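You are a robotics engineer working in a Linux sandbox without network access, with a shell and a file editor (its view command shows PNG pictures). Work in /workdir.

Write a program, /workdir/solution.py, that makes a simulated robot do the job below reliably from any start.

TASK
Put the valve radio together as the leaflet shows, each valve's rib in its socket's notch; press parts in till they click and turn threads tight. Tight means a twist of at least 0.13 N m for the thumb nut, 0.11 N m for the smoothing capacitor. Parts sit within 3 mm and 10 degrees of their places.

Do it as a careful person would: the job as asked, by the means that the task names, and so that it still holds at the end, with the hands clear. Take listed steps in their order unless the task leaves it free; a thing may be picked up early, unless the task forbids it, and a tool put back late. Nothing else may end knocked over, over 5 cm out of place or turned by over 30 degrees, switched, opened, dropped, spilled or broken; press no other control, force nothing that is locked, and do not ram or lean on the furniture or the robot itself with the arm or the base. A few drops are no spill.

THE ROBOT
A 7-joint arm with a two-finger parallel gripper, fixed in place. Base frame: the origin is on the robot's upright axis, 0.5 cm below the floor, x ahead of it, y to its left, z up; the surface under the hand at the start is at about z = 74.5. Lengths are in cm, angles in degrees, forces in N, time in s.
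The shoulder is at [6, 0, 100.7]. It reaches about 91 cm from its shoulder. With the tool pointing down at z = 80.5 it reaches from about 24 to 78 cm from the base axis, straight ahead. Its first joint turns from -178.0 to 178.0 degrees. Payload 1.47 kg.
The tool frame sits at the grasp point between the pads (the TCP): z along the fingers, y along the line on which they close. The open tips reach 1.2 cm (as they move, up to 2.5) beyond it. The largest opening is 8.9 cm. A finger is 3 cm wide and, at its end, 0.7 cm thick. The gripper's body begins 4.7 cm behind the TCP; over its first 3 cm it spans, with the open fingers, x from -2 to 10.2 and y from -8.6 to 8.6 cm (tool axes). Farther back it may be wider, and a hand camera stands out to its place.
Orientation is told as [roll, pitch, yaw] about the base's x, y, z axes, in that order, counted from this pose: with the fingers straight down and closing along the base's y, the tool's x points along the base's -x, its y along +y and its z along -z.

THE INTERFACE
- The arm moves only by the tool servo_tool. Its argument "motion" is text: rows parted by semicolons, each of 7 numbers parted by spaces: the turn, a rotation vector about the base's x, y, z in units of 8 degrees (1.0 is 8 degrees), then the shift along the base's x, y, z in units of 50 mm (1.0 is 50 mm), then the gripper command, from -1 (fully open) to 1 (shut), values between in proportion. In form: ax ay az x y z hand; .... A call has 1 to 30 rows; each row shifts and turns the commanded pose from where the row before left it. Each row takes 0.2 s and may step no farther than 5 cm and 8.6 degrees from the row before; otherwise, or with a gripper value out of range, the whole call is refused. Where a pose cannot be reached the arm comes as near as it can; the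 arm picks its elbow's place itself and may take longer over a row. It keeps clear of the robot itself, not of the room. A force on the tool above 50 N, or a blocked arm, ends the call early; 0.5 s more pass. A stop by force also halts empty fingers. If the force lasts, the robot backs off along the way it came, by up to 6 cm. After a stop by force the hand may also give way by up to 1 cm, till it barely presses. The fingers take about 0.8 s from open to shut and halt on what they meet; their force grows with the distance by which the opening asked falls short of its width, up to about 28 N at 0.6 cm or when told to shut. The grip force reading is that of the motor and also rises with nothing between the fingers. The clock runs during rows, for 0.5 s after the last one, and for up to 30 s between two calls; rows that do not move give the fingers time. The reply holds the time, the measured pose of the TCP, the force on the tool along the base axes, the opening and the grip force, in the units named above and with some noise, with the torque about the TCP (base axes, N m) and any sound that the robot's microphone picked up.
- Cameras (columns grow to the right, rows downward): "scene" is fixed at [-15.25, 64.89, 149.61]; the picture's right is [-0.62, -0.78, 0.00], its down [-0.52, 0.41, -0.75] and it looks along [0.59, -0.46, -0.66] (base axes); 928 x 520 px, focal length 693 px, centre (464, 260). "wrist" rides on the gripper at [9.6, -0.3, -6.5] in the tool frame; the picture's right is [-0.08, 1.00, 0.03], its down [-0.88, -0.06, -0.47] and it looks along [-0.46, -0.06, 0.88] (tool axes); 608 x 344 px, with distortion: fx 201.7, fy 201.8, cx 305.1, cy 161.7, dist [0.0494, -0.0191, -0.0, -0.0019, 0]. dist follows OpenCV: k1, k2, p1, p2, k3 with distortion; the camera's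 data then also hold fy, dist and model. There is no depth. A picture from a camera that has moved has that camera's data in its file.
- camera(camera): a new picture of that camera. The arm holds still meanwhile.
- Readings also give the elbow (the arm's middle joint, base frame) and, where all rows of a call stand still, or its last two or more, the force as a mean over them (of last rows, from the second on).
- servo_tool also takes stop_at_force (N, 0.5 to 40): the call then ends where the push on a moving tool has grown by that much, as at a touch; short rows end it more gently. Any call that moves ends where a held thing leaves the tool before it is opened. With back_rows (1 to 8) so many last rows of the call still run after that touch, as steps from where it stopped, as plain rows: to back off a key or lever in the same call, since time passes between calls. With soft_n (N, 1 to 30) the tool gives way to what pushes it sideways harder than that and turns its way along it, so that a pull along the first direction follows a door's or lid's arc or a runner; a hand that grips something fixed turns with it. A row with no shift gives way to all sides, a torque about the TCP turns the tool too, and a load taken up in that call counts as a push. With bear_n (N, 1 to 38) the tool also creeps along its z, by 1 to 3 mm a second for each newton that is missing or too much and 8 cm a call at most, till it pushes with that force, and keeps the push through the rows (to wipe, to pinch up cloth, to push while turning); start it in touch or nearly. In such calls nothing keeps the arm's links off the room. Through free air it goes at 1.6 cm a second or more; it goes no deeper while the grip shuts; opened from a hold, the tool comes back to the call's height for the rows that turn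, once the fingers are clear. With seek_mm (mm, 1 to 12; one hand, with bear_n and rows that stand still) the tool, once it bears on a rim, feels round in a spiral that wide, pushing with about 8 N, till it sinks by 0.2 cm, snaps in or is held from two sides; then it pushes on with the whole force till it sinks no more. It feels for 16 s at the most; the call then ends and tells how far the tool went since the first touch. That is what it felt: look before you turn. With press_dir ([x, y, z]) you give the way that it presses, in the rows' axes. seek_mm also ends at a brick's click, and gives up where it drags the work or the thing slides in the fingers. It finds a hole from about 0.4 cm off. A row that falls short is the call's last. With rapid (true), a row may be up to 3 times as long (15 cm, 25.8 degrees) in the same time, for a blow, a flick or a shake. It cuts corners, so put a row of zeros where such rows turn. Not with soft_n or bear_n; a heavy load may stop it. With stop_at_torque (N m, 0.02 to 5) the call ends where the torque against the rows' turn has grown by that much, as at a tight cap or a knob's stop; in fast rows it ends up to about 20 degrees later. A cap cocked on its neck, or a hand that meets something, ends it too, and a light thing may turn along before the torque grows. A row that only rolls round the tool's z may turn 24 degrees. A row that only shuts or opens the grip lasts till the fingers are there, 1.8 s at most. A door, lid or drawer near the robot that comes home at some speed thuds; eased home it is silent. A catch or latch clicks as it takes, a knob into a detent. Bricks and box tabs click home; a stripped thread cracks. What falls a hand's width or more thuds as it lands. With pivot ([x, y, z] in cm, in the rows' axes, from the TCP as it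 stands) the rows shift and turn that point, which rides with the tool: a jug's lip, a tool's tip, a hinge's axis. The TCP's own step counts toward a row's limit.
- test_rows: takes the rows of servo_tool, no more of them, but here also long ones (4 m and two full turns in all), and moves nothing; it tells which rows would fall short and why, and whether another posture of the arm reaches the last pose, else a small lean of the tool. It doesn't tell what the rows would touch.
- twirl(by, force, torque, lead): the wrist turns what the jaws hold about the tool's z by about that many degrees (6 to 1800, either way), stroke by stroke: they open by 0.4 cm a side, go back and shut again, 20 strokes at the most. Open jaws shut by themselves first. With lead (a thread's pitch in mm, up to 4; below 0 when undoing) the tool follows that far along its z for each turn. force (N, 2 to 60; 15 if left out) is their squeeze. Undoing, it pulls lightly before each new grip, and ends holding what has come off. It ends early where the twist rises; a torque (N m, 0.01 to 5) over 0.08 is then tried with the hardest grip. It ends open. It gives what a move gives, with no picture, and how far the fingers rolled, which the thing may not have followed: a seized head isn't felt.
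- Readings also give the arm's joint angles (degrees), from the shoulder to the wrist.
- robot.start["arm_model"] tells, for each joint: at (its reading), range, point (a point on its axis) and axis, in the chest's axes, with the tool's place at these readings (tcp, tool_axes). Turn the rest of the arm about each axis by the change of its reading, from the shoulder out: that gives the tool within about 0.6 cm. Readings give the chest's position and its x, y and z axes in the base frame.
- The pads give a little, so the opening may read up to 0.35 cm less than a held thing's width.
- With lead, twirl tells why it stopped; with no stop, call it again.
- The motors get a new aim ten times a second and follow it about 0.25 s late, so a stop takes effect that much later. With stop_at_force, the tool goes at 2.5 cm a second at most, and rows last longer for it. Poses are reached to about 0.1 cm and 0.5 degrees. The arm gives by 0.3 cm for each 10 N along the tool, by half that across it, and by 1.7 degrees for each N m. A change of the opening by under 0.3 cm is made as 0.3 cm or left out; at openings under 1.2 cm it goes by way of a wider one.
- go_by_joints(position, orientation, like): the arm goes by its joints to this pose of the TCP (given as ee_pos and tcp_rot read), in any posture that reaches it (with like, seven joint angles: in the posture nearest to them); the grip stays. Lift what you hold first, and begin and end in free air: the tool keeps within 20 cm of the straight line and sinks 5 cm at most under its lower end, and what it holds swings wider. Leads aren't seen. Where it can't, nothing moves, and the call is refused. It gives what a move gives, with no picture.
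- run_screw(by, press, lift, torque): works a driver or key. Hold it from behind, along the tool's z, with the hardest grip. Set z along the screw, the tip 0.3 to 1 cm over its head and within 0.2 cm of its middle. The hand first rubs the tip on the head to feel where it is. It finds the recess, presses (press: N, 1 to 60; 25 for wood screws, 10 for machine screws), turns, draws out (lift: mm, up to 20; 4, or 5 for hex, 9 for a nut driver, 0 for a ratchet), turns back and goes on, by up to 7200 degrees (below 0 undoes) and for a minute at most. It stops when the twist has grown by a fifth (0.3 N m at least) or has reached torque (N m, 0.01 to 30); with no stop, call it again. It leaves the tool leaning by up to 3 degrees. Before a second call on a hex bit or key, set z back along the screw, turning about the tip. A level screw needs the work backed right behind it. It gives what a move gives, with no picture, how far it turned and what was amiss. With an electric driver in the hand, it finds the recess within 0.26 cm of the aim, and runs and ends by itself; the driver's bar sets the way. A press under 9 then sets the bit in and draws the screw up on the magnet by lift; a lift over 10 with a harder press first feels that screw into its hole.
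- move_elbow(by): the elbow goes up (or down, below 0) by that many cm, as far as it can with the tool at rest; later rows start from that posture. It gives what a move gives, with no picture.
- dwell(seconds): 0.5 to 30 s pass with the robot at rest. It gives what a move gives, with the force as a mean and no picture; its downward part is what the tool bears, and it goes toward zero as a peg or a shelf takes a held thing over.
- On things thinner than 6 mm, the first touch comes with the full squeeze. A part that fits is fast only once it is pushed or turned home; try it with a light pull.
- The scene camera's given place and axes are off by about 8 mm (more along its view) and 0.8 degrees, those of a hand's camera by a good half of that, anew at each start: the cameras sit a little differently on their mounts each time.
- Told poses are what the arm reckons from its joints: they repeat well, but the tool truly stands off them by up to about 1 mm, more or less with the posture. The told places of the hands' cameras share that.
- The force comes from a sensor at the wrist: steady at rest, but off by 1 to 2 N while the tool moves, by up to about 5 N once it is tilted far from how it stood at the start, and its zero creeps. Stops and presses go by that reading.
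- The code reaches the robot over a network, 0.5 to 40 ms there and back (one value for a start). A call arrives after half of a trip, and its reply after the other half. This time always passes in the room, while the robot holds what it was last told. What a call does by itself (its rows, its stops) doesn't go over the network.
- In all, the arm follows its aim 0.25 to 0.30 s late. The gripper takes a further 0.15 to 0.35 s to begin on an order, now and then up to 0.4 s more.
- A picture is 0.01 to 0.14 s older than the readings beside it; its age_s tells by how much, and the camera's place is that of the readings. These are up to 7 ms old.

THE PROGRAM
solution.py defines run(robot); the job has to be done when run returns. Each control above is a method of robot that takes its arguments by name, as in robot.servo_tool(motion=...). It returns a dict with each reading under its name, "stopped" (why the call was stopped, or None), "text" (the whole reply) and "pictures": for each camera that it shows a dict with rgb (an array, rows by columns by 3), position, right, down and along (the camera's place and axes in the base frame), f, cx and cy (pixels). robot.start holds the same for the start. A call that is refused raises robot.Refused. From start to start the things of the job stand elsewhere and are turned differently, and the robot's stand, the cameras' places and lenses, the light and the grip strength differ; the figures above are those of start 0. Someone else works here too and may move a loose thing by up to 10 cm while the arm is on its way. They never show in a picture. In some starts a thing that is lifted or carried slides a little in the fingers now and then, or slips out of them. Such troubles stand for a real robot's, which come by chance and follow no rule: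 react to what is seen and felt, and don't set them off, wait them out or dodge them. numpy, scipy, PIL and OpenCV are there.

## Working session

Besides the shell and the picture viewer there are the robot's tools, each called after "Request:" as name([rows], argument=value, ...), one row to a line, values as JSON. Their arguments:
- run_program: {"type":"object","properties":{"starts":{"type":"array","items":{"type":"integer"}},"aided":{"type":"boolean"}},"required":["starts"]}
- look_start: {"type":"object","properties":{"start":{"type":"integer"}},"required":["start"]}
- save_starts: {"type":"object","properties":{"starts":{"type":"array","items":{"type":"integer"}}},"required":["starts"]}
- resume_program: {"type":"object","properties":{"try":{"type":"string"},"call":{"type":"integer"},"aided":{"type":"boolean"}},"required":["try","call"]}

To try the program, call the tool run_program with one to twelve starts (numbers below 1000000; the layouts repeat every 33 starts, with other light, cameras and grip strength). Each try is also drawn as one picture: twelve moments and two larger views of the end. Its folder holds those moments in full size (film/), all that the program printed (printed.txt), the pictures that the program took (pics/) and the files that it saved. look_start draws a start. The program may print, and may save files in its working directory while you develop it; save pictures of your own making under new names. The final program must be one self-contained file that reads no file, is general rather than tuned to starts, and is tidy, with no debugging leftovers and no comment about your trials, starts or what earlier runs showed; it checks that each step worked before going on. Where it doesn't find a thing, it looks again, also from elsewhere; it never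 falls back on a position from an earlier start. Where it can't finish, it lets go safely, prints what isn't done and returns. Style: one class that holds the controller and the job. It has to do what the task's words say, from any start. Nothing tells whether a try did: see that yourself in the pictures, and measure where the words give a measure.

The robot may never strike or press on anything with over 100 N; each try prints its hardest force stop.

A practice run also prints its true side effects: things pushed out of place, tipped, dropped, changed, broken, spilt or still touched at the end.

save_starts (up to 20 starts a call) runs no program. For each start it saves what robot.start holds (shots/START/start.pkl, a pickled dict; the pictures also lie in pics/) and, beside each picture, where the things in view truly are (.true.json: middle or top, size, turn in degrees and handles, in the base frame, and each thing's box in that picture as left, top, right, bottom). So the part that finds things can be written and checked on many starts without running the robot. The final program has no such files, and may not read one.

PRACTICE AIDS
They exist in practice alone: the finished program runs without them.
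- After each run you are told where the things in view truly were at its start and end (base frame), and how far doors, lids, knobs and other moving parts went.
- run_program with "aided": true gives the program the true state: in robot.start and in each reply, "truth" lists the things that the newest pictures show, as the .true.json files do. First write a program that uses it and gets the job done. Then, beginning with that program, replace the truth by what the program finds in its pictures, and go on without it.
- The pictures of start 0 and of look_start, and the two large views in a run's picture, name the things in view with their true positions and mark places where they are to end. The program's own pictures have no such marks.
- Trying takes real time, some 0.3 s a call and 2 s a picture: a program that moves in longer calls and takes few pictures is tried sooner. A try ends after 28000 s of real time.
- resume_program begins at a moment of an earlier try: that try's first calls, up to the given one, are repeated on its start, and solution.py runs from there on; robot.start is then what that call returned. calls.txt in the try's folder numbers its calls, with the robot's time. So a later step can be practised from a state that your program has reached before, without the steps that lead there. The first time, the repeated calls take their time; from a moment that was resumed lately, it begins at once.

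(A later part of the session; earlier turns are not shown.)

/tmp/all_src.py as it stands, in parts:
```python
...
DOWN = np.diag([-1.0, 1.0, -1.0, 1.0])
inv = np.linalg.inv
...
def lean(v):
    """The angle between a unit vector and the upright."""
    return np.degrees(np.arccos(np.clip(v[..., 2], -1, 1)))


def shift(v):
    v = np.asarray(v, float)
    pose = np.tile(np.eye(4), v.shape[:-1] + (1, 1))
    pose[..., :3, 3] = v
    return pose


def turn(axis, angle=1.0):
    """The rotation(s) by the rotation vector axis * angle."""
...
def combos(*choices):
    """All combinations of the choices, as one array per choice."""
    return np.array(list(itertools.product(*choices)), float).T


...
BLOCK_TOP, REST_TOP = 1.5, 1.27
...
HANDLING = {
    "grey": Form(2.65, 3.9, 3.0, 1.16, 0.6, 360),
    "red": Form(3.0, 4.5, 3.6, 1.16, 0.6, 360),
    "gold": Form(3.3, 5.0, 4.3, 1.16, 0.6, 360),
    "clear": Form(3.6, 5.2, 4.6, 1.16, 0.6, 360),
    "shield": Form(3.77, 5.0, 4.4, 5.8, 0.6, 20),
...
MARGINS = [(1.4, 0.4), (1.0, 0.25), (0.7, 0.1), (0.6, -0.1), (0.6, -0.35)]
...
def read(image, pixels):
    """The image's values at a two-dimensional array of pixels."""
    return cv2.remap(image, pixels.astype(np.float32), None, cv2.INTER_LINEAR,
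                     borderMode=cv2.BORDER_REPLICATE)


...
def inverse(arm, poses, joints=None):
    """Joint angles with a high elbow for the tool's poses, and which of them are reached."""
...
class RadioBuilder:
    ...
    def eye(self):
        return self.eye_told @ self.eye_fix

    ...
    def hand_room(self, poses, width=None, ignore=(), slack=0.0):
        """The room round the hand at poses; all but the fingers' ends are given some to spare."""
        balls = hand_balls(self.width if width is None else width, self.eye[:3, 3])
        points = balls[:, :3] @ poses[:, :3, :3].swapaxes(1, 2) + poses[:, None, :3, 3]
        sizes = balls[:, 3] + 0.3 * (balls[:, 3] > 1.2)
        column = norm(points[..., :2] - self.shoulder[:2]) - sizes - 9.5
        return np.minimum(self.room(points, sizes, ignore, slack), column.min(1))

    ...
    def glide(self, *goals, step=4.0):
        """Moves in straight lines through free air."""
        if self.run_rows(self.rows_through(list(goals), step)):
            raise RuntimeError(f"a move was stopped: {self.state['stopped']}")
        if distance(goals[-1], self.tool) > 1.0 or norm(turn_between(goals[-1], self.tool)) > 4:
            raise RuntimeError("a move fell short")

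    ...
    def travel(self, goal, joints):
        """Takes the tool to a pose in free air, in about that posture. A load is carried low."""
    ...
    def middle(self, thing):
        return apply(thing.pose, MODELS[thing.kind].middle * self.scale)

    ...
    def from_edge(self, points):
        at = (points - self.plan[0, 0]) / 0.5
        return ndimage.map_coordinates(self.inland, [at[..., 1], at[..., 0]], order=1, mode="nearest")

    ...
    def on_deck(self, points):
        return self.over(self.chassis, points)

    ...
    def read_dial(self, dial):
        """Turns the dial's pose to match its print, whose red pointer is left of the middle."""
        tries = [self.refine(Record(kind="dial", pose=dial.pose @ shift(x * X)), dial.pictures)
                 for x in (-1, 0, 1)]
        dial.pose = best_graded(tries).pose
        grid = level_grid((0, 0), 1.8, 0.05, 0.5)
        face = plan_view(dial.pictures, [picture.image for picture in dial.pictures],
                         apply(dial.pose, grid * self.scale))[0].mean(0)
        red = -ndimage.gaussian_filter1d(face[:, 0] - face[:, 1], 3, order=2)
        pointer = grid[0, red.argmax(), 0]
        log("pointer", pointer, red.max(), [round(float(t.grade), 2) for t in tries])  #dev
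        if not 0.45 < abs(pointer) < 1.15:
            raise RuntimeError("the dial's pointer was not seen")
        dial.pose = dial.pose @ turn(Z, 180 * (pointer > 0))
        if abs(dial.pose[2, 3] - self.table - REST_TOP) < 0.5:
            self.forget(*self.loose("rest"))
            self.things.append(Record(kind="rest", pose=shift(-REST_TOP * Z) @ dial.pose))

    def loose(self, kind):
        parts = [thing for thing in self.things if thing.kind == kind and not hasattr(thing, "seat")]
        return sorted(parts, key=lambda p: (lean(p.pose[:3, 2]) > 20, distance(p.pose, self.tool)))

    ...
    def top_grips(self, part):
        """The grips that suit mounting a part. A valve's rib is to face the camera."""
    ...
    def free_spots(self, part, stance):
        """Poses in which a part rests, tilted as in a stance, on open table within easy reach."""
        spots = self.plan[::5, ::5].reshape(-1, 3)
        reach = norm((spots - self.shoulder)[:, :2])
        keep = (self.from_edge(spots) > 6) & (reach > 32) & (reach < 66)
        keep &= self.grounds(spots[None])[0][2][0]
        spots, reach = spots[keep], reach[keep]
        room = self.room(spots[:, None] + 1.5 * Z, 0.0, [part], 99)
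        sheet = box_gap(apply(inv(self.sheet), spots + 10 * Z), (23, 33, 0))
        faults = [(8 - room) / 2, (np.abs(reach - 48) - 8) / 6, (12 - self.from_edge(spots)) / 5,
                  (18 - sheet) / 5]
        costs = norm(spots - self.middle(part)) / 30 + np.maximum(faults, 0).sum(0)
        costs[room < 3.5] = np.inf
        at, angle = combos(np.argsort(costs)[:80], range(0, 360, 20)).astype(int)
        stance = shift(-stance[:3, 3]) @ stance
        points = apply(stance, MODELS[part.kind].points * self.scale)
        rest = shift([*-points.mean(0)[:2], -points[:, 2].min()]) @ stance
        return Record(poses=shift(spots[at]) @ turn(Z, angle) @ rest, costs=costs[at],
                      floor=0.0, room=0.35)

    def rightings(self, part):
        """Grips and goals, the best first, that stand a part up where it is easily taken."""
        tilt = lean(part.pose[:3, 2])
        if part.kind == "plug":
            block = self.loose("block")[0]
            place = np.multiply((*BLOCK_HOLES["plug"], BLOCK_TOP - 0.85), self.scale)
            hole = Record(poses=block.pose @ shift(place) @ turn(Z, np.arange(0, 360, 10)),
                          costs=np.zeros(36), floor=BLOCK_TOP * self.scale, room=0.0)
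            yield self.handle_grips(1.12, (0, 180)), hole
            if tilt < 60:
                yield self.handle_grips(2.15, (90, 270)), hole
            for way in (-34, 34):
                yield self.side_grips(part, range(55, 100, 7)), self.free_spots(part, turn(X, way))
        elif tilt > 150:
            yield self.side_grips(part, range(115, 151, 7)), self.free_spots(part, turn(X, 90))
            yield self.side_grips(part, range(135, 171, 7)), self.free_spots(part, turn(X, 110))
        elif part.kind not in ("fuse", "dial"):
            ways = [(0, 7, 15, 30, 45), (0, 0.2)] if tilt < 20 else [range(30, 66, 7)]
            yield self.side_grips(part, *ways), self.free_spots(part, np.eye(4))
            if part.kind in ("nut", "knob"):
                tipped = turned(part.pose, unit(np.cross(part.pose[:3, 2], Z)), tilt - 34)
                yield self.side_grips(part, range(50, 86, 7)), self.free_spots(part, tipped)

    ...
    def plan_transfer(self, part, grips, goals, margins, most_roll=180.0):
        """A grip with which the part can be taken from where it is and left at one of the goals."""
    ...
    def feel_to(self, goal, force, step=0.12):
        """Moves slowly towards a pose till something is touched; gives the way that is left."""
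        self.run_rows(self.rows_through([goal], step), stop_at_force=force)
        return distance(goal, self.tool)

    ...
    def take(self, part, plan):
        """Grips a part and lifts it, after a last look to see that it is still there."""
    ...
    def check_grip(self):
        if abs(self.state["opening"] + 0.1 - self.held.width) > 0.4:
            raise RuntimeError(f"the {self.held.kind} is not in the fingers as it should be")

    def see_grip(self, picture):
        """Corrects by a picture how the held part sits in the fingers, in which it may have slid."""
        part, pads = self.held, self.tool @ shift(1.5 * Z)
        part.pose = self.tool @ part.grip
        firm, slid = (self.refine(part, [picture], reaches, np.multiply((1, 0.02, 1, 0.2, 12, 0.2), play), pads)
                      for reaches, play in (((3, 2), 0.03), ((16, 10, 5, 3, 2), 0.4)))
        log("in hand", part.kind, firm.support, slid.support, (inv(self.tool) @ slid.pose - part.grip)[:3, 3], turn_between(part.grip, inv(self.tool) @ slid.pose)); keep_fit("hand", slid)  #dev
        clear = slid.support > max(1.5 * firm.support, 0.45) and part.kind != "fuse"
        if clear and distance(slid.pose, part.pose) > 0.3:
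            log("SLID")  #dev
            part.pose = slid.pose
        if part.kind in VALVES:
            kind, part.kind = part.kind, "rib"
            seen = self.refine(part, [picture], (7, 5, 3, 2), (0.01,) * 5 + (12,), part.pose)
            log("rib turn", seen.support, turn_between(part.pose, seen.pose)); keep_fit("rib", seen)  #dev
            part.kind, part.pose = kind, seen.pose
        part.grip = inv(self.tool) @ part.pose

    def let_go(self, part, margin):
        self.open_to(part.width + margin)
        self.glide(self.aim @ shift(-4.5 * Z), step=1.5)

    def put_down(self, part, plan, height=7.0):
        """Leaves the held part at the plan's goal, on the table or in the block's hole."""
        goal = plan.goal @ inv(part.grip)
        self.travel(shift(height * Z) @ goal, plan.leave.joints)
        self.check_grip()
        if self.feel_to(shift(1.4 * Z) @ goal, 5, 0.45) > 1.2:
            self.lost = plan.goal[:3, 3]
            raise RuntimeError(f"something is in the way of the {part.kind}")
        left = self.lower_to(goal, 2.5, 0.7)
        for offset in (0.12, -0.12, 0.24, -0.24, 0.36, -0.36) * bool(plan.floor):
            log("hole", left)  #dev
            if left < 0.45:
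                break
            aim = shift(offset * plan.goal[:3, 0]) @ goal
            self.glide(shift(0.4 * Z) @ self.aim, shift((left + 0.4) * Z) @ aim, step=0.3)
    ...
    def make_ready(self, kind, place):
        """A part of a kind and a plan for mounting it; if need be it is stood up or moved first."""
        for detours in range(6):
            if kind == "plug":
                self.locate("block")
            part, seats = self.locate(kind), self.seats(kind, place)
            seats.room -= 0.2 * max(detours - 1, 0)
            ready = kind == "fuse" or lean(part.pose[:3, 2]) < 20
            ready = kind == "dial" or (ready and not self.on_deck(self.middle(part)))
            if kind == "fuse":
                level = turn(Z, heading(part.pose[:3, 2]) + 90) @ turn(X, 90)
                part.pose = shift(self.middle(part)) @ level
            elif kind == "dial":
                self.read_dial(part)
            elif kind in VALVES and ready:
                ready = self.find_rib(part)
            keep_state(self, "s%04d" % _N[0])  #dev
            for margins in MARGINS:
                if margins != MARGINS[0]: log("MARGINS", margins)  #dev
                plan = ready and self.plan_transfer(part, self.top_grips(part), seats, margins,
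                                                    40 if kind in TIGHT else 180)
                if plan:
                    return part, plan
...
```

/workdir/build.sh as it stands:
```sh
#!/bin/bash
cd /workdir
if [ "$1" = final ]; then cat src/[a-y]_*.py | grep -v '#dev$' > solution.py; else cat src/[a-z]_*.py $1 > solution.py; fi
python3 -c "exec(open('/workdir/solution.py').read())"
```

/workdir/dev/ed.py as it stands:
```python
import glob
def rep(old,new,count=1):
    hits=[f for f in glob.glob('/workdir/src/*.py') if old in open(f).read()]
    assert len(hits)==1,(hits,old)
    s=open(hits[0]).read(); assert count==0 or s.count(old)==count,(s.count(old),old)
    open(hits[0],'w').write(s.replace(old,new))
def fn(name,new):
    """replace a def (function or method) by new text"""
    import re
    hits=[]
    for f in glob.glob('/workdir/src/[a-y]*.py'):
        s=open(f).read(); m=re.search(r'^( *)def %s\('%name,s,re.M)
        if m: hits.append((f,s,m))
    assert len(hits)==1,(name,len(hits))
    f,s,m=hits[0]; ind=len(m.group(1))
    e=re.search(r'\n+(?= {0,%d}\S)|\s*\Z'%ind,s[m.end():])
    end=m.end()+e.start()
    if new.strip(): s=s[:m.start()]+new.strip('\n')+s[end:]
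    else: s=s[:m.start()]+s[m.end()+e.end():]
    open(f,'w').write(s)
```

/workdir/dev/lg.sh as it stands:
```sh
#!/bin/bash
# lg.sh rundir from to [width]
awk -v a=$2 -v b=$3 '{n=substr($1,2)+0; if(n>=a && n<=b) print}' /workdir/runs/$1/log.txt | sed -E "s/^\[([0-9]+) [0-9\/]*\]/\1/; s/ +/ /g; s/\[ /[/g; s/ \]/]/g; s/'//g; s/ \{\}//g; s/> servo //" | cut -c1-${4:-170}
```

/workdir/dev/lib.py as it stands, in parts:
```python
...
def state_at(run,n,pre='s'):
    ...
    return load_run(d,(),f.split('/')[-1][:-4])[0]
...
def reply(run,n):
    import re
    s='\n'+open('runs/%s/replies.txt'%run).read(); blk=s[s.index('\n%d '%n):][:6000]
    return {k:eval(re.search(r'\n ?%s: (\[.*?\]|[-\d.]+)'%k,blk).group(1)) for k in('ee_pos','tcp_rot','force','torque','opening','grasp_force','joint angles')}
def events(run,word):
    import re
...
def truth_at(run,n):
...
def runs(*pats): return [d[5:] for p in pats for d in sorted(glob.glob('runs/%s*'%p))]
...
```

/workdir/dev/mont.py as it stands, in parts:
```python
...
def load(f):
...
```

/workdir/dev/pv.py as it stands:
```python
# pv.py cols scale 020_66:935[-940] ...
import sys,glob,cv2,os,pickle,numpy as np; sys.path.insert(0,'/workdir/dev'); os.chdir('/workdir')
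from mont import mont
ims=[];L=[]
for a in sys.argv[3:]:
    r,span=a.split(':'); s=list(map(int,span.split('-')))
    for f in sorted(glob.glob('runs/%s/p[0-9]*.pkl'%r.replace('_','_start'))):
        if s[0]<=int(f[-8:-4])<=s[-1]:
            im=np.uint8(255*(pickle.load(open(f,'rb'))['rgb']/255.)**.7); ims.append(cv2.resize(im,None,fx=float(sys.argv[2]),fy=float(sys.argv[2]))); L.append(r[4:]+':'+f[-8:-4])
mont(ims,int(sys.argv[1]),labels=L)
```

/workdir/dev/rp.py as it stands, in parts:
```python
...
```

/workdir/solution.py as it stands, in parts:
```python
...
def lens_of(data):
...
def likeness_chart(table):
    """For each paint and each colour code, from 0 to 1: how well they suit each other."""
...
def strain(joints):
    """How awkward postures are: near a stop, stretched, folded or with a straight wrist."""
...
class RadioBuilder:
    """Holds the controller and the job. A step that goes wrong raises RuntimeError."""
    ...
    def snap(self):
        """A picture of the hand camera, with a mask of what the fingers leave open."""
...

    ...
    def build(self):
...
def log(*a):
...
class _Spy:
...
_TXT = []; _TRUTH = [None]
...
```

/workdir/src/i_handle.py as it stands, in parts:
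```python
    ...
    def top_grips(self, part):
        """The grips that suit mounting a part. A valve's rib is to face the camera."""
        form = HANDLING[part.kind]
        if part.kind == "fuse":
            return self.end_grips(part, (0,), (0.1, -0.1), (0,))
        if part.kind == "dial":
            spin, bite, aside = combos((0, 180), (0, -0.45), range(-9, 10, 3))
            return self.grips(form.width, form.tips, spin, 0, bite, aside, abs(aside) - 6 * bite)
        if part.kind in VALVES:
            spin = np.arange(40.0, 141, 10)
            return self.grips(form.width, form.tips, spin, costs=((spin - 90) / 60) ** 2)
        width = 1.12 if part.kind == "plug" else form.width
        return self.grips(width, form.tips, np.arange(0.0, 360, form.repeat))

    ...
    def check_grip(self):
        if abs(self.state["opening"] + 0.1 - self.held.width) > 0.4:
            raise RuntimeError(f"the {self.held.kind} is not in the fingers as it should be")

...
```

View /workdir/v/m.png

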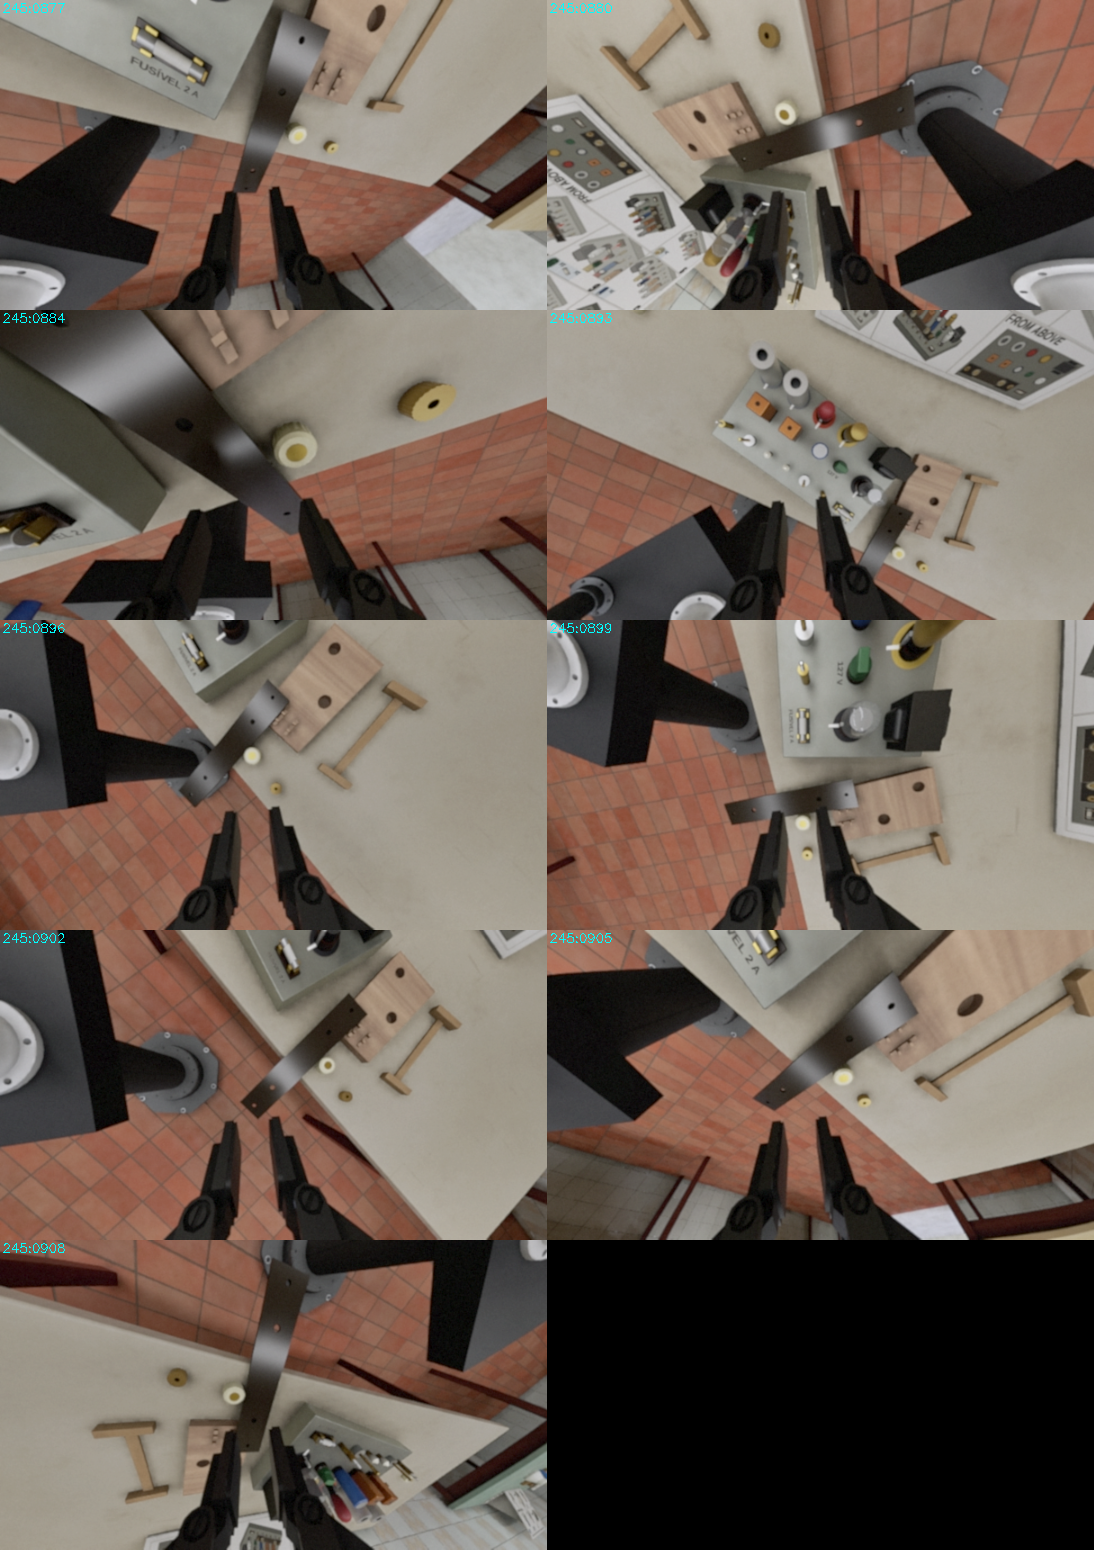

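```bash
cd /workdir && cp -r src src_old7 && cat > /tmp/e.py <<'EOF'
exec(open('/workdir/dev/ed.py').read())
rep('''        """Turns the dial's pose to match its print, whose red pointer is left of the middle."""
''','''        """Turns the dial's pose to match its print, whose red pointer is left of the middle;
        tells whether the print faces up."""
''')
rep('''        if not 0.45 < abs(pointer) < 1.15:
''','''        if red.max() < 0.12:
            return False
        if not 0.45 < abs(pointer) < 1.15:
''')
rep('''            self.things.append(Record(kind="rest", pose=shift(-REST_TOP * Z) @ dial.pose))
''','''            self.things.append(Record(kind="rest", pose=shift(-REST_TOP * Z) @ dial.pose))
        return True
''')
rep('''        return Record(poses=shift(spots[at]) @ turn(Z, angle) @ rest, costs=costs[at],
                      floor=0.0, room=0.35)
''','''        poses, costs = shift(spots[at]) @ turn(Z, angle) @ rest, costs[at]
        if part.kind == "dial":
            strip = (poses[:, None] @ shift(np.outer(range(-16, 17, 4), X)))[..., :3, 3]
            room = np.minimum(self.room(strip, 0.0, [part], 99), self.from_edge(strip).min(1))
            costs = np.where(room > 4, costs + 8 / np.maximum(room, 4), np.inf)
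        return Record(poses=poses, costs=costs, floor=0.0, room=0.35)
''')
rep('''        elif part.kind not in ("fuse", "dial"):
            ways''','''        elif part.kind == "dial":
            yield self.top_grips(part), self.free_spots(part, np.eye(4))
        elif part.kind != "fuse":
            ways''')
rep('''            ready = kind == "dial" or (ready and not self.on_deck(self.middle(part)))
''','''            ready = ready and not self.on_deck(self.middle(part))
''')
rep('''                self.read_dial(part)
''','''                ready = self.read_dial(part)
                if not ready and self.turn_over(part):
                    continue
''')
rep('''        part.pose = self.tool @ part.grip
        self.let_go(part, 1.4)
''','''        part.pose = self.tool @ part.grip
        self.let_go(part, 1.4)

    def turn_over(self, dial):
        """Takes the dial by one end, stands it on the other and lets it down on its other face,
        while it swivels between the pads. Tells whether an end was free for that."""
        pinch, shares = shift(np.multiply((9.5, 0, 0.25), self.scale)), np.linspace(0, 1, 12)
        slant, bite = combos((40, 45, 50), (0.1, 0.3, 0.6, 1.0))
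        grips = self.grips(HANDLING["dial"].width, 0, 0, slant, bite, 1.5 - bite, 0.3 / bite)
        grips.poses = pinch @ grips.poses
        arc = (shift(np.outer(3 * shares - 16, X)) @ turn(Y, 69 * shares - 72)
               @ shift((13 * self.scale, 0, 0.5)) @ turn(X, 180))
        goals = self.free_spots(dial, np.eye(4))
        goals.costs[~inverse(self.arm, goals.poses @ pinch @ turn(Z, 0) @ DOWN @ shift(-3 * Z))[1]] = np.inf
        goals.poses = goals.poses @ arc[0]
        for dial.pose in dial.pose @ turn(Z, (180, 0)):
            plan = self.plan_transfer(dial, grips, goals, MARGINS[0])
            if plan:
                break
        else:
            return False
        self.take(dial, plan)
        poses = plan.goal @ inv(arc[0]) @ arc
        swivel = 69 * shares + lean(-plan.leave.pose[:3, 2]) * shares ** 2
        tools = poses @ pinch @ turn(Y, swivel) @ inv(pinch) @ dial.grip
        self.travel(shift(2 * Z) @ tools[0], plan.leave.joints)
        self.check_grip()
        self.glide(*tools, step=1.0)
        self.feel_to(shift(-1.5 * Z) @ self.aim, 4)
        dial.pose = plan.goal @ inv(arc[0])
        self.let_go(dial, 1.4)
        return True
''')
EOF
python3 /tmp/e.py && cat > /tmp/t.py <<'EOF'
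exec(open('/workdir/dev/lib.py').read())
for n in (880,925):
    b=state_at('036_start245',n); d=b.loose('dial')[0]; print(b.table, d.pose)
    b.take=lambda part,plan:(setattr(part,'grip',plan.grip),print('take',plan.take.pose[:3,3],plan.take.joints,plan.grip))
    b.travel=lambda g,j:print('travel',g[:3,3],j); b.check_grip=lambda:0
    def gl(*t,step=0):
        t=np.array(t); j,r=inverse(b.arm,t); print(np.c_[t[:,:3,3],lean(-t[:,:3,2]),t[:,:3,0],r,b.hand_room(t,4.7,[d]),j])
    b.glide=gl; b.feel_to=lambda *a:0; b.let_go=lambda *a:0
    t=time.time(); print(b.turn_over(d), time.time()-t); print(d.pose)
    d.pose=b.free_spots(d,np.eye(4)).poses[b.free_spots(d,np.eye(4)).costs.argmin()]
    if n==925: print(b.turn_over(d)); print(d.pose)
EOF
python3 /tmp/t.py; grep -l "_pk.load" /tmp/*.py dev/*.py
```

```text
74.6075016947267 [[-0.73  0.66 -0.14 47.03]
 [-0.66 -0.75 -0.08 -4.62]
 [-0.16  0.03  0.99 74.9 ]
 [ 0.    0.    0.    1.  ]]
False 0.2380521297454834
[[-0.73  0.66 -0.14 47.03]
 [-0.66 -0.75 -0.08 -4.62]
 [-0.16  0.03  0.99 74.9 ]
 [ 0.    0.    0.    1.  ]]
74.6075016947267 [[ 0.78 -0.62 -0.14 47.26]
 [ 0.61  0.79 -0.09 -6.28]
 [ 0.16 -0.01  0.99 74.75]
 [ 0.    0.    0.    1.  ]]
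False 0.22626948356628418
[[ 0.78 -0.62 -0.14 47.26]
 [ 0.61  0.79 -0.09 -6.28]
 [ 0.16 -0.01  0.99 74.75]
 [ 0.    0.    0.    1.  ]]
plan dial 7.27 lean 40.0 68.0 to [21.28 48.67 86.33] 108.0
take [30.3  43.   77.45] [ 66.26  19.02  -0.3  133.67 -95.58  27.61 134.76] [[-0.77  0.   -0.64  9.25]
 [ 0.    1.    0.    0.  ]
 [ 0.64  0.   -0.77  2.84]
 [ 0.    0.    0.    1.  ]]
travel [26.85 48.67 96.25] [ 45.58  49.61   0.61  65.18  47.17 115.18  46.39]
[[ 26.85  48.67  94.25  68.     0.37  -0.    -0.93   1.    10.01  45.58  49.61   0.61  65.18  47.17 115.18  46.39]
 [ 29.28  48.67  93.47  67.44   0.38  -0.    -0.92   1.     8.85  43.98  54.83   0.64  57.08  46.57 117.85  47.43]
 [ 31.63  48.67  92.52  65.75   0.41  -0.    -0.91   1.     7.7   42.71  60.26   0.66  48.13  45.58 120.06  48.68]
 [ 33.85  48.67  91.39  62.94   0.45  -0.    -0.89   1.     6.57  41.73  66.25   0.68  37.72  44.22 122.06  50.23]
 [ 35.91  48.67  90.11  59.01   0.51  -0.    -0.86   0.     5.51  40.92  75.23   1.04  21.61  42.91 125.21  53.45]
 [ 37.8   48.67  88.7   53.95   0.59  -0.    -0.81   0.     4.92  40.79  77.22   1.44  17.47  38.46 123.68  52.27]
 [ 39.46  48.67  87.18  47.77   0.67  -0.    -0.74   0.     4.94  41.4   74.28   0.98  22.11  33.15 118.15  48.77]
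 [ 40.87  48.67  85.55  40.46   0.76  -0.    -0.65   1.     5.18  42.75  64.22   0.45  39.86  27.02 105.96  43.53]
 [ 42.    48.67  83.83  32.03   0.85  -0.    -0.53   1.     4.19  44.42  56.6    0.35  53.78  21.64  93.33  41.36]
 [ 42.81  48.67  82.03  22.48   0.92  -0.    -0.38   1.     3.38  46.61  49.92   0.25  66.87  16.27  79.44  41.52]
 [ 43.29  48.67  80.16  11.8    0.98  -0.    -0.2    1.     2.9   49.34  44.28   0.16  79.45   9.8   64.33  44.6 ]
 [ 43.41  48.67  78.21   0.     1.    -0.    -0.     1.     1.23  52.42  40.24  -0.    91.05  -0.01  48.71  52.44]]
True
[[ 1.    0.    0.   34.  ]
 [-0.    1.   -0.   48.67]
 [ 0.   -0.    1.   74.61]
 [ 0.    0.    0.    1.  ]]
```

```bash
cd /workdir && cat > /tmp/e.py <<'EOF'
exec(open('/workdir/dev/ed.py').read())
fn('turn_over','''
    def turn_over(self, dial):
        """Takes the dial by one end, stands it on the other and lets it down on its other face,
        while it swivels between the pads. Tells whether an end was free for that."""
        pinch, shares = shift(np.multiply((9.5, 0, 0.25), self.scale)), np.linspace(0, 1, 12)
        slant, bite = combos((40, 45, 50), (0.1, 0.3, 0.6, 1.0))
        grips = self.grips(HANDLING["dial"].width, 0, 0, slant, bite, 1.5 - bite, 0.3 / bite)
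        grips.poses = pinch @ grips.poses
        arc = (shift(np.outer(3 * shares - 16, X)) @ turn(Y, 69 * shares - 72)
               @ shift((13 * self.scale, 0, 0.5)) @ turn(X, 180))
        way = arc @ pinch @ turn(Y, 69 * shares + 63 * shares ** 2) @ inv(pinch)
        goals = self.free_spots(dial, np.eye(4))
        for pose in way[5::6]:
            joints, reached = inverse(self.arm, goals.poses @ pose @ grips.poses[0])
            goals.costs += np.where(reached, strain(joints), np.inf)
        goals.poses = goals.poses @ way[0]
        for dial.pose in dial.pose @ turn(Z, (180, 0)):
            plan = self.plan_transfer(dial, grips, goals, MARGINS[0])
            if plan:
                self.take(dial, plan)
                flat = plan.goal @ inv(way[0])
                self.travel(shift(2 * Z) @ plan.leave.pose, plan.leave.joints)
                self.check_grip(); self.snap()  #dev
                self.check_grip()
                self.glide(*(flat @ way @ dial.grip), step=1.0)
                self.snap()  #dev
                self.feel_to(shift(-1.5 * Z) @ self.aim, 4)
                dial.pose = flat
                self.let_go(dial, 1.4)
                return True
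        return False
''')
EOF
python3 /tmp/e.py && python3 /tmp/t.py | tail -22 && cat > dev/res.py <<'EOF'

def run(robot):
    _LOG[0] = open("log.txt", "w"); _TXT[:] = open("replies.txt", "w"), open("truth.txt", "w"); _B[0] = b = RadioBuilder(_Spy(robot))
    import base64, zlib
    b.__dict__.update(_pk.loads(zlib.decompress(base64.b64decode(_STATE)))); b.state = robot.start; b.aim = b.tool; b.lens = lens_of(_LENS)
    b.chart = likeness_chart(b.palette.colours[0]); b.overview = []; b.held = None; b.width = b.state["opening"]
    try: exec(_DO)
    except Exception:
        import traceback; log("CRASH", traceback.format_exc()); print("CRASH")
    b.snap(); log("end")
EOF
cat > dev/mkres.py <<'EOF'
# mkres.py 036_start245/s0880 'code'
import sys,pickle,zlib,base64,os,re
os.chdir('/workdir'); d=pickle.load(open('runs/%s.pkl'%sys.argv[1],'rb')); d.pop('state')
s=open('dev/res.py').read().replace("; b.lens = lens_of(_LENS)","")
open('/tmp/res.py','w').write(s+"_STATE=%r\n_DO=%r\n"%(base64.b64encode(zlib.compress(pickle.dumps(d))),sys.argv[2]))
os.system('./build.sh /tmp/res.py; ls -la solution.py')
EOF
python3 dev/mkres.py 036_start245/s0880 'b.setbacks=1; b.failures=[]
for k in range(5):
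    try:
        if k: b.recover()
        b.mount(*STEPS[12]); break
    except RuntimeError as e: log("TROUBLE",e); b.setbacks+=1'
```

```text
 [-0.16  0.03  0.99 74.9 ]
 [ 0.    0.    0.    1.  ]]
False 0.38597702980041504
[[-0.73  0.66 -0.14 47.03]
 [-0.66 -0.75 -0.08 -4.62]
 [-0.16  0.03  0.99 74.9 ]
 [ 0.    0.    0.    1.  ]]
74.6075016947267 [[ 0.78 -0.62 -0.14 47.26]
 [ 0.61  0.79 -0.09 -6.28]
 [ 0.16 -0.01  0.99 74.75]
 [ 0.    0.    0.    1.  ]]
False 0.38040828704833984
[[ 0.78 -0.62 -0.14 47.26]
 [ 0.61  0.79 -0.09 -6.28]
 [ 0.16 -0.01  0.99 74.75]
 [ 0.    0.    0.    1.  ]]
plan dial 7.64 lean 40.0 68.0 to [11.76 61.84 86.33] 108.0
take [30.3  43.   77.45] [ 66.26  19.02  -0.3  133.67 -95.58  27.61 134.76] [[-0.77  0.   -0.64  9.25]
 [ 0.    1.    0.    0.  ]
 [ 0.64  0.   -0.77  2.84]
 [ 0.    0.    0.    1.  ]]
travel [16.02 58.26 96.25] [ 60.35  21.97   0.59 111.49  80.4   67.2   50.58]
-rw-r--r-- 1 agent agent 754176 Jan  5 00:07 solution.pyTraceback (most recent call last):
  File "/tmp/t.py", line 11, in <module>
    if n==925: print(b.turn_over(d)); print(d.pose)
                     ~~~~~~~~~~~^^^
  File "/tmp/all_src.py", line 1892, in turn_over
    self.check_grip(); self.snap()  #dev
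                       ~~~~~~~~~^^
  File "/tmp/all_src.py", line 1122, in snap
    data = self.robot.camera(camera="wrist")["pictures"]["wrist"]
           ^^^^^^^^^^
AttributeError: 'RadioBuilder' object has no attribute 'robot'. Did you mean: 'room'?
```

Request:
resume_program(try="036_start245", call=880, aided=true)

```text
start 245: the program ran to its end; ended at 1659 s after 117 calls; force stops 0; side effects: gram dial is still touched; picture: runs/037_start245/film.png
truly, at the start (base frame, cm): radio chassis middle [46.5, 21.2, 79.0], turned -67.0 degrees; round shield middle [25.9, 48.4, 77.7], turned -139.0 degrees; round shield middle [42.2, 46.4, 77.7], turned -157.0 degrees; dial plate middle [68.7, -7.6, 76.1], turned 47.0 degrees; grey radio valve middle [26.8, 25.0, 75.8], turned 108.0 degrees; grey radio valve middle [60.0, 30.3, 75.8], turned 176.0 degrees; red radio valve middle [28.7, 40.4, 75.9], turned -167.0 degrees; gold radio valve middle [14.1, 50.6, 76.1], turned 64.0 degrees; clear radio valve middle [17.5, 42.9, 76.2], turned 63.0 degrees; square coil can middle [22.0, 37.4, 76.0], turned 30.0 degrees; cream knob middle [51.0, -6.7, 75.5], turned 23.0 degrees; thumb nut middle [54.6, -13.2, 75.2], turned -95.0 degrees; square coil can middle [50.0, 63.6, 76.0], turned 44.0 degrees; cream knob middle [31.6, 59.8, 75.5], turned 108.0 degrees; thumb nut middle [38.9, 58.4, 75.2], turned 104.0 degrees; smoothing capacitor middle [76.3, 9.9, 75.9], turned -70.0 degrees
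truly, at the end (base frame, cm): radio chassis middle [46.5, 21.3, 79.0], turned -67.0 degrees; round shield middle [49.3, 30.8, 81.5], turned -165.0 degrees; round shield middle [47.0, 36.4, 81.5], turned -167.0 degrees; dial plate middle [56.8, -4.4, 80.2], turned 48.0 degrees; red radio valve middle [51.7, 25.3, 81.6], turned -66.0 degrees; gold radio valve middle [54.1, 19.8, 81.9], turned -70.0 degrees; clear radio valve middle [51.5, 9.7, 82.4], turned -66.0 degrees; square coil can middle [42.7, 31.3, 81.3], turned 24.0 degrees; thumb nut middle [54.6, -13.2, 75.2], turned -95.0 degrees; square coil can middle [45.1, 25.8, 81.3], turned 23.0 degrees; cream knob middle [31.6, 59.8, 75.5], turned 108.0 degrees; thumb nut middle [38.9, 58.4, 75.2], turned 104.0 degrees; smoothing capacitor middle [47.5, 20.2, 81.6], turned 94.0 degrees; voltage link middle [49.6, 15.4, 80.0], turned -67.0 degrees; cartridge fuse middle [45.9, 7.1, 79.6], turned 113.0 degrees; parts block middle [62.8, 0.3, 75.8], turned -48.0 degrees
```

```bash
cd /workdir && dev/lg.sh 037_start245 0 200 200; rm -f v/m.png; python3 dev/pv.py 4 0.6 037_245:0-120
```

```text
6 look dial [(-1.0, 0.58, 9)] [47.01 -4.63 75.11] 
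6 pointer -1.8 0.02 [0.7, 0.54, 0.63]
6 plan dial 9.77 lean 6.54 6.54 to [39.05 46.17 76.62] 9.46
10 last look 0.39 [0.03 0.07]
12 lift 6.0 6.0 7.38 1.39
13 z 80.08 F [1.3 -0.1 0.1] T [0.02 0.2 -0.03] open 0.00 {stopped: stopped in row 3: the held thing left the tool; the commanded pose is now the measured one}
13 TROUBLE a move was stopped: stopped in row 3: the held thing left the tool; the commanded pose is now the measured one
19 chassis 0.62 0.83 [0.02 -0.01] 0.02
28 forget knob 0.01
28 stock dial 0.51 [48.28 -6.95 75.08] 9.24
28 stock knob 0.8 [52.08 -8.24 75.44] 0.0
34 look dial [(0.45, 0.49, 9)] [46.85 -8.4 74.71] 
40 look dial [(0.34, 0.58, 9)] [48.31 -6.99 75.03] 
40 pointer 0.95 0.01 [0.47, 0.5, 0.55]
40 plan dial 13.4 lean 5.92 5.92 to [39.05 46.18 76.59] 9.25
44 last look 0.6 [-0.13 -0.06]
46 lift 9.0 4.0 7.51 0.0
47 z 79.34 F [2. -0.2 0.7] T [0.04 0.3 -0.04] open 3.19 {stopped: stopped in row 3: the held thing left the tool; the commanded pose is now the measured one}
47 TROUBLE a move was stopped: stopped in row 3: the held thing left the tool; the commanded pose is now the measured one
53 chassis 0.59 0.82 [0.04 -0.02] -0.07
62 stock dial 0.52 [48.31 -7.76 74.96] 8.94
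68 look dial [(0.44, 0.51, 9)] [47.12 -9.03 74.68] 
68 pointer 1.5 0.02 [0.47, 0.56, 0.47]
68 MARGINS (1.0, 0.25)
68 MARGINS (0.7, 0.1)
68 MARGINS (0.6, -0.1)
68 plan dial 16.86 lean 9.39 0.0 to [39. 46.17 74.61] 0.0
72 last look 0.63 [-0.07 -0.07]
73 TROUBLE the fingers met something beside the dial
78 chassis 0.54 0.8 [0.01 0.02] -0.04
84 look dial [(0.43, 0.48, 9)] [48.27 -7.72 74.99] 
84 pointer 0.8 0.01 [0.47, 0.44, 0.46]
84 plan dial 16.04 lean 59.03 59.03 to [36.55 46.16 76.53] 9.03
89 last look 0.53 [-0.01 -0.06]
91 lift 9.0 4.0 7.91 0.0
92 TROUBLE the dial is not in the fingers as it should be
97 put down -0.01
102 chassis 0.59 0.8 [-0.04 0.03] 0.04
108 look dial [(0.45, 0.6, 9)] [48.25 -7.67 75.01] 
108 pointer 1.45 0.01 [0.69, 0.6, 0.61]
108 plan dial 17.99 lean 59.1 59.1 to [36.55 46.16 76.54] 9.1
113 last look 0.54 [-0.02 -0.02]
115 lift 9.0 4.0 7.87 0.0
116 TROUBLE the dial is not in the fingers as it should be
117 end
```

View /workdir/v/m.png

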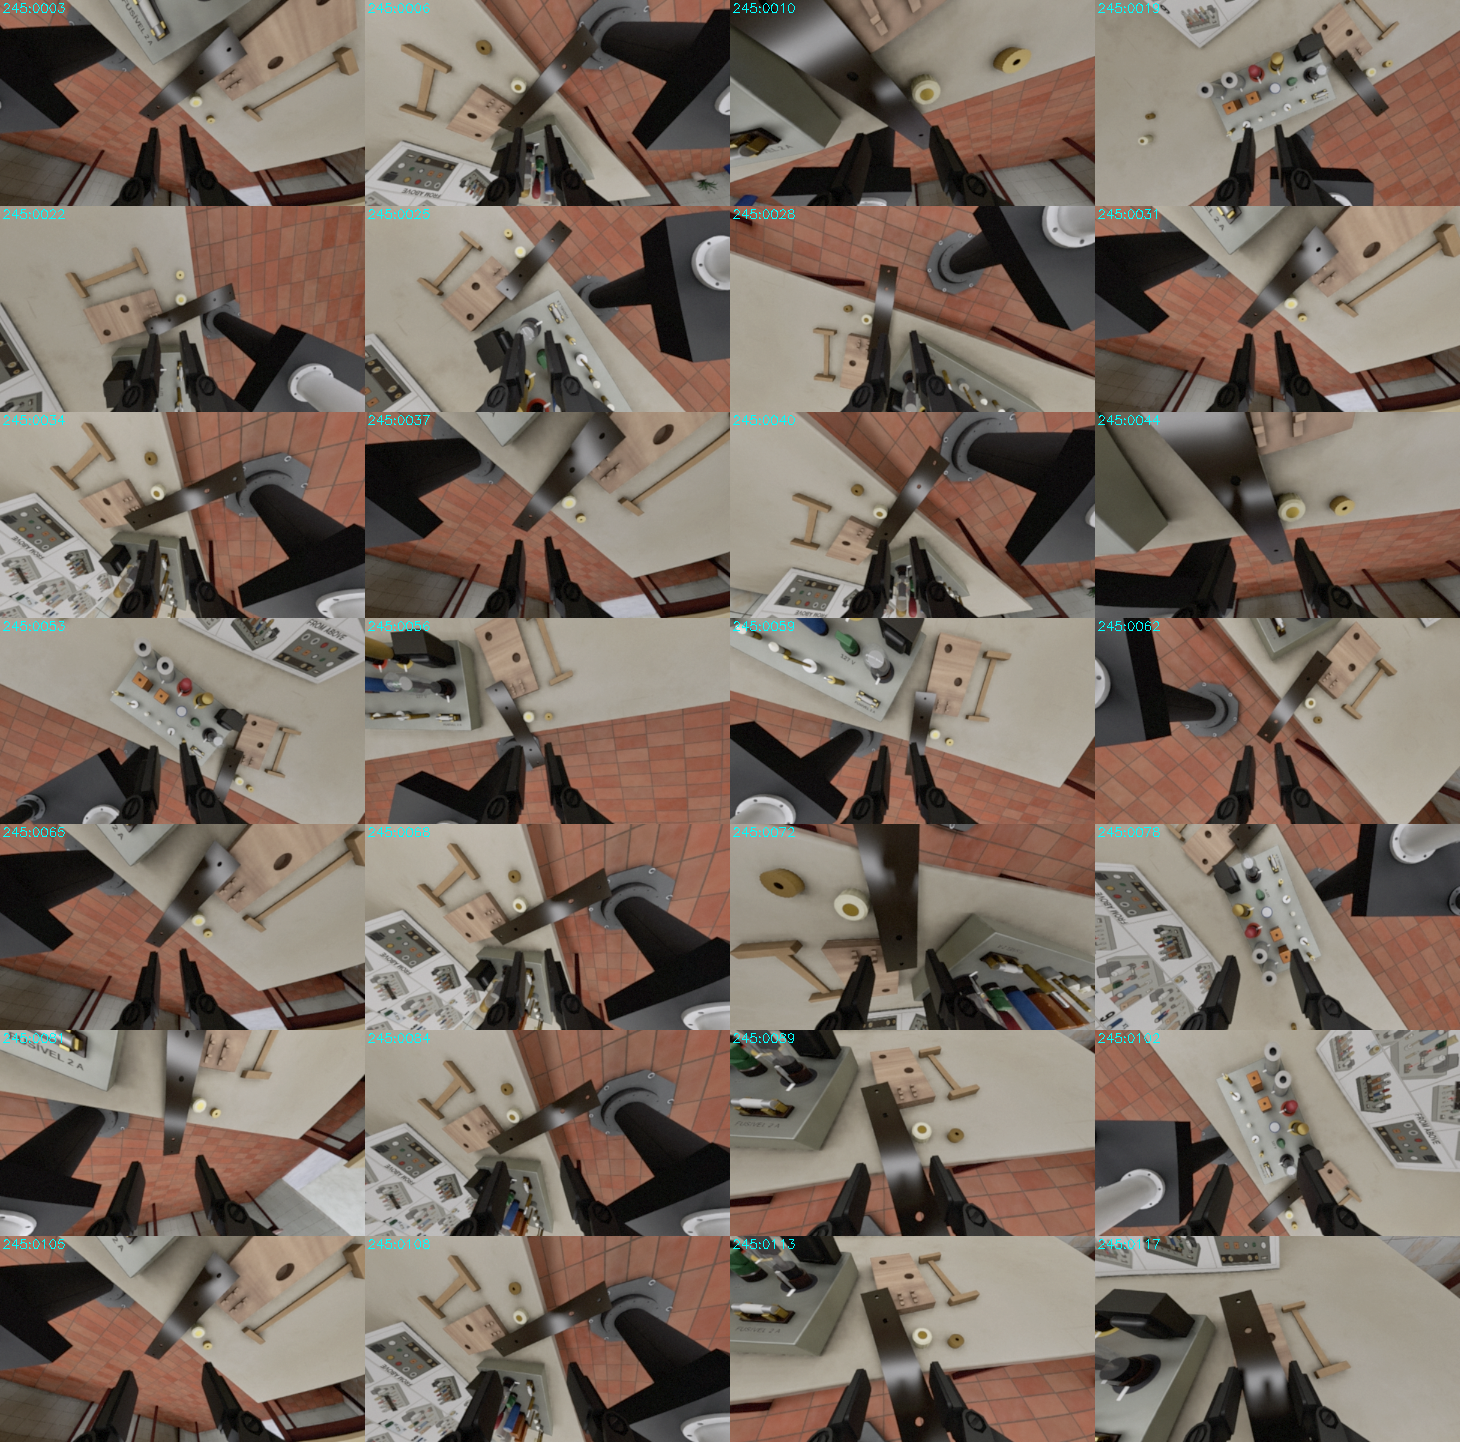

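```bash
cd /workdir && python3 dev/rp.py 037_245 11-13 | cut -c1-190;  python3 dev/rp.py 037_245 45-47 | cut -c1-190; python3 dev/rp.py 037_245 90-92 | cut -c1-190; python3 dev/rp.py 037_245 114-116 | cut -c1-190; cat > /tmp/t.py <<'EOF'
exec(open('/workdir/dev/lib.py').read())
for n in (6,40,68,84,108,117):
    print(n,[{k:v for k,v in t.items() if k not in('name','kind','box')} for t in truth_at('037_start245',n) if t['kind']=='dial'])
b=state_at('037_start245',6); print(b.scale,b.table)
for r in runs('034','036'):
    ev=events(r,'plan dial')
    if not ev: continue
    n=[k for k,_ in events(r,'lift') if k>ev[0][0]][0]
    b=state_at(r,n); print(r,round(4.8*b.scale,2),reply(r,n)['opening'],reply(r,n+1)['opening'],reply(r,n)['grasp_force'],end=' | ')
EOF
python3 /tmp/t.py
```

```text
11 8r turn [-0.  0. -0.] shift [-0.3  0.1 -3. ] jaw -0.32 {'stop_at_force': 6.0} | ee_pos: [46.45, -4.88, 77.31] force: [1.5, -0.2, 0.6] opening: 5.88
12 1r turn [0. 0. 0.] shift [0. 0. 0.] jaw 1.00  | ee_pos: [46.84, -4.92, 78.1] force: [1.4, 0.2, 12.8] opening: 0.2
13 7r turn [0. 0. 0.] shift [4.6 3.9 7.2] jaw 1.00  | ee_pos: [47.64, -3.83, 80.08] force: [1.3, -0.1, 0.1] opening: 0.0 stopped in row 3: the held thing left the tool; the commanded pose is
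45 8r turn [ 0.  0. -0.] shift [-0.3 -0.1 -2.9] jaw -0.32 {'stop_at_force': 6.0} | ee_pos: [47.76, -7.31, 77.2] force: [1.5, -0.1, 0.4] opening: 5.88
46 1r turn [0. 0. 0.] shift [0. 0. 0.] jaw 1.00  | ee_pos: [47.9, -7.31, 77.62] force: [-0.1, 0.8, 8.4] opening: 4.68
47 8r turn [0. 0. 0.] shift [8.5 3.1 5.2] jaw 1.00  | ee_pos: [49.54, -6.64, 79.34] force: [2.0, -0.2, 0.7] opening: 3.19 stopped in row 3: the held thing left the tool; the commanded pose i
90 8r turn [-0. -0. -0.] shift [ 2.1  1.4 -1.5] jaw -0.32 {'stop_at_force': 6.0} | ee_pos: [47.36, -8.36, 77.14] force: [-1.5, 1.7, 2.0] opening: 5.88
91 1r turn [0. 0. 0.] shift [0. 0. 0.] jaw 1.00  | ee_pos: [47.35, -8.37, 77.15] force: [-1.4, 1.6, 1.9] opening: 4.88
92 8r turn [0. 0. 0.] shift [8.5 3.1 5.2] jaw 1.00  | ee_pos: [55.79, -5.21, 82.33] force: [-1.4, 1.5, 1.3] opening: 4.88
114 8r turn [-0. -0.  0.] shift [ 2.2  1.4 -1.5] jaw -0.32 {'stop_at_force': 6.0} | ee_pos: [47.27, -8.2, 77.1] force: [-1.6, 1.9, 2.1] opening: 5.88
115 1r turn [0. 0. 0.] shift [0. 0. 0.] jaw 1.00  | ee_pos: [47.29, -8.32, 77.11] force: [-1.3, 1.4, 1.9] opening: 4.88
116 8r turn [0. 0. 0.] shift [8.5 3.1 5.2] jaw 1.00  | ee_pos: [55.76, -5.19, 82.27] force: [-1.2, 1.6, 1.2] opening: 4.88
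6 [{'centre': array([47.1, -4.6, 75.2]), 'size': [24.4, 4.5, 0.5], 'yaw': 42.0, 'tilt': 170, 'foot_top_z': [72.9, 77.5]}]
40 [{'centre': array([48.3, -6.9, 75.1]), 'size': [24.4, 4.5, 0.5], 'yaw': 45.0, 'tilt': 171, 'foot_top_z': [72.9, 77.4]}]
68 [{'centre': array([48.3, -7.7, 75.1]), 'size': [24.4, 4.5, 0.5], 'yaw': 48.0, 'tilt': 171, 'foot_top_z': [72.8, 77.4]}]
84 [{'centre': array([48.4, -7.7, 75.1]), 'size': [24.4, 4.5, 0.5], 'yaw': 48.0, 'tilt': 171, 'foot_top_z': [72.9, 77.3]}]
108 [{'centre': array([48.3, -7.6, 75.1]), 'size': [24.4, 4.5, 0.5], 'yaw': 48.0, 'tilt': 171, 'foot_top_z': [72.9, 77.3]}]
117 [{'centre': array([56.8, -4.4, 80.2]), 'size': [24.4, 4.5, 0.5], 'yaw': 48.0, 'tilt': 171, 'foot_top_z': [78.0, 82.4]}]
0.9357665418904031 74.6075016947267Traceback (most recent call last):
  File "/tmp/t.py", line 8, in <module>
    n=[k for k,_ in events(r,'lift') if k>ev[0][0]][0]
      ~~~~~~~~~~~~~~~~~~~~~~~~~~~~~~~~~~~~~~~~~~~~~^^^
IndexError: list index out of range
```

```bash
cd /workdir && cat > /tmp/e.py <<'EOF'
exec(open('/workdir/dev/ed.py').read())
rep('''self.held.width) > 0.4:''','''self.held.width) > max(0.4, self.held.width / 8):''')
rep('''bite, aside, abs(aside) - 6 * bite)''','''bite, aside, abs(aside) - 14 * bite)''')
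EOF
python3 /tmp/e.py; ls runs/037_start245/s*.pkl; sed -n '986,990p' runs/037_start245/calls.txt; sed -n '106,109p' runs/037_start245/calls.txt; python3 dev/mkres.py 037_start245/s0108 'b.setbacks=4; b.failures=[]
for k in range(3):
    try:
        if k: b.recover()
        b.mount(*STEPS[12]); break
    except RuntimeError as e: log("TROUBLE",e); b.setbacks+=1'
```

```text
runs/037_start245/s0006.pkl
runs/037_start245/s0040.pkl
runs/037_start245/s0068.pkl
runs/037_start245/s0084.pkl
runs/037_start245/s0108.pkl
986 1640.4 s go_by_joints
987 1641.2 s servo_tool
988 1641.2 s camera
989 1646.5 s servo_tool
990 1650.7 s go_by_joints
106 177.6 s servo_tool
107 177.6 s camera
108 181.0 s go_by_joints
109 181.7 s servo_tool
-rw-r--r-- 1 agent agent 754639 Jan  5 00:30 solution.py
```

Request:
resume_program(try="037_start245", call=988, aided=true)

```text
start 245: the program ran to its end; ended at 1775 s after 78 calls; force stops 1, the hardest at 50 N; side effects: gram dial is still touched; picture: runs/038_start245/film.png
truly, at the start (base frame, cm): radio chassis middle [46.5, 21.2, 79.0], turned -67.0 degrees; round shield middle [25.9, 48.4, 77.7], turned -139.0 degrees; round shield middle [42.2, 46.4, 77.7], turned -157.0 degrees; dial plate middle [68.7, -7.6, 76.1], turned 47.0 degrees; grey radio valve middle [26.8, 25.0, 75.8], turned 108.0 degrees; grey radio valve middle [60.0, 30.3, 75.8], turned 176.0 degrees; red radio valve middle [28.7, 40.4, 75.9], turned -167.0 degrees; gold radio valve middle [14.1, 50.6, 76.1], turned 64.0 degrees; clear radio valve middle [17.5, 42.9, 76.2], turned 63.0 degrees; square coil can middle [22.0, 37.4, 76.0], turned 30.0 degrees; cream knob middle [51.0, -6.7, 75.5], turned 23.0 degrees; thumb nut middle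 [54.6, -13.2, 75.2], turned -95.0 degrees; square coil can middle [50.0, 63.6, 76.0], turned 44.0 degrees; cream knob middle [31.6, 59.8, 75.5], turned 108.0 degrees; thumb nut middle [38.9, 58.4, 75.2], turned 104.0 degrees; smoothing capacitor middle [76.3, 9.9, 75.9], turned -70.0 degrees
truly, at the end (base frame, cm): radio chassis middle [46.5, 21.3, 79.0], turned -67.0 degrees; round shield middle [49.3, 30.8, 81.5], turned -165.0 degrees; round shield middle [47.0, 36.4, 81.5], turned -167.0 degrees; dial plate middle [50.7, 48.9, 90.9], turned 1.0 degrees; red radio valve middle [51.7, 25.3, 81.6], turned -66.0 degrees; gold radio valve middle [54.1, 19.8, 81.9], turned -70.0 degrees; clear radio valve middle [51.5, 9.7, 82.4], turned -66.0 degrees; square coil can middle [42.7, 31.3, 81.3], turned 24.0 degrees; cream knob middle [52.7, -8.8, 75.5], turned 44.0 degrees; thumb nut middle [54.6, -13.2, 75.2], turned -95.0 degrees; square coil can middle [45.1, 25.8, 81.3], turned 23.0 degrees; thumb nut middle [38.9, 58.4, 75.2], turned 104.0 degrees; smoothing capacitor middle [47.5, 20.2, 81.6], turned 94.0 degrees; voltage link middle [49.6, 15.4, 80.0], turned -67.0 degrees; cartridge fuse middle [45.9, 7.1, 79.6], turned 113.0 degrees; radio leaflet middle [80.9, 30.8, 88.6], turned -54.0 degrees
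```

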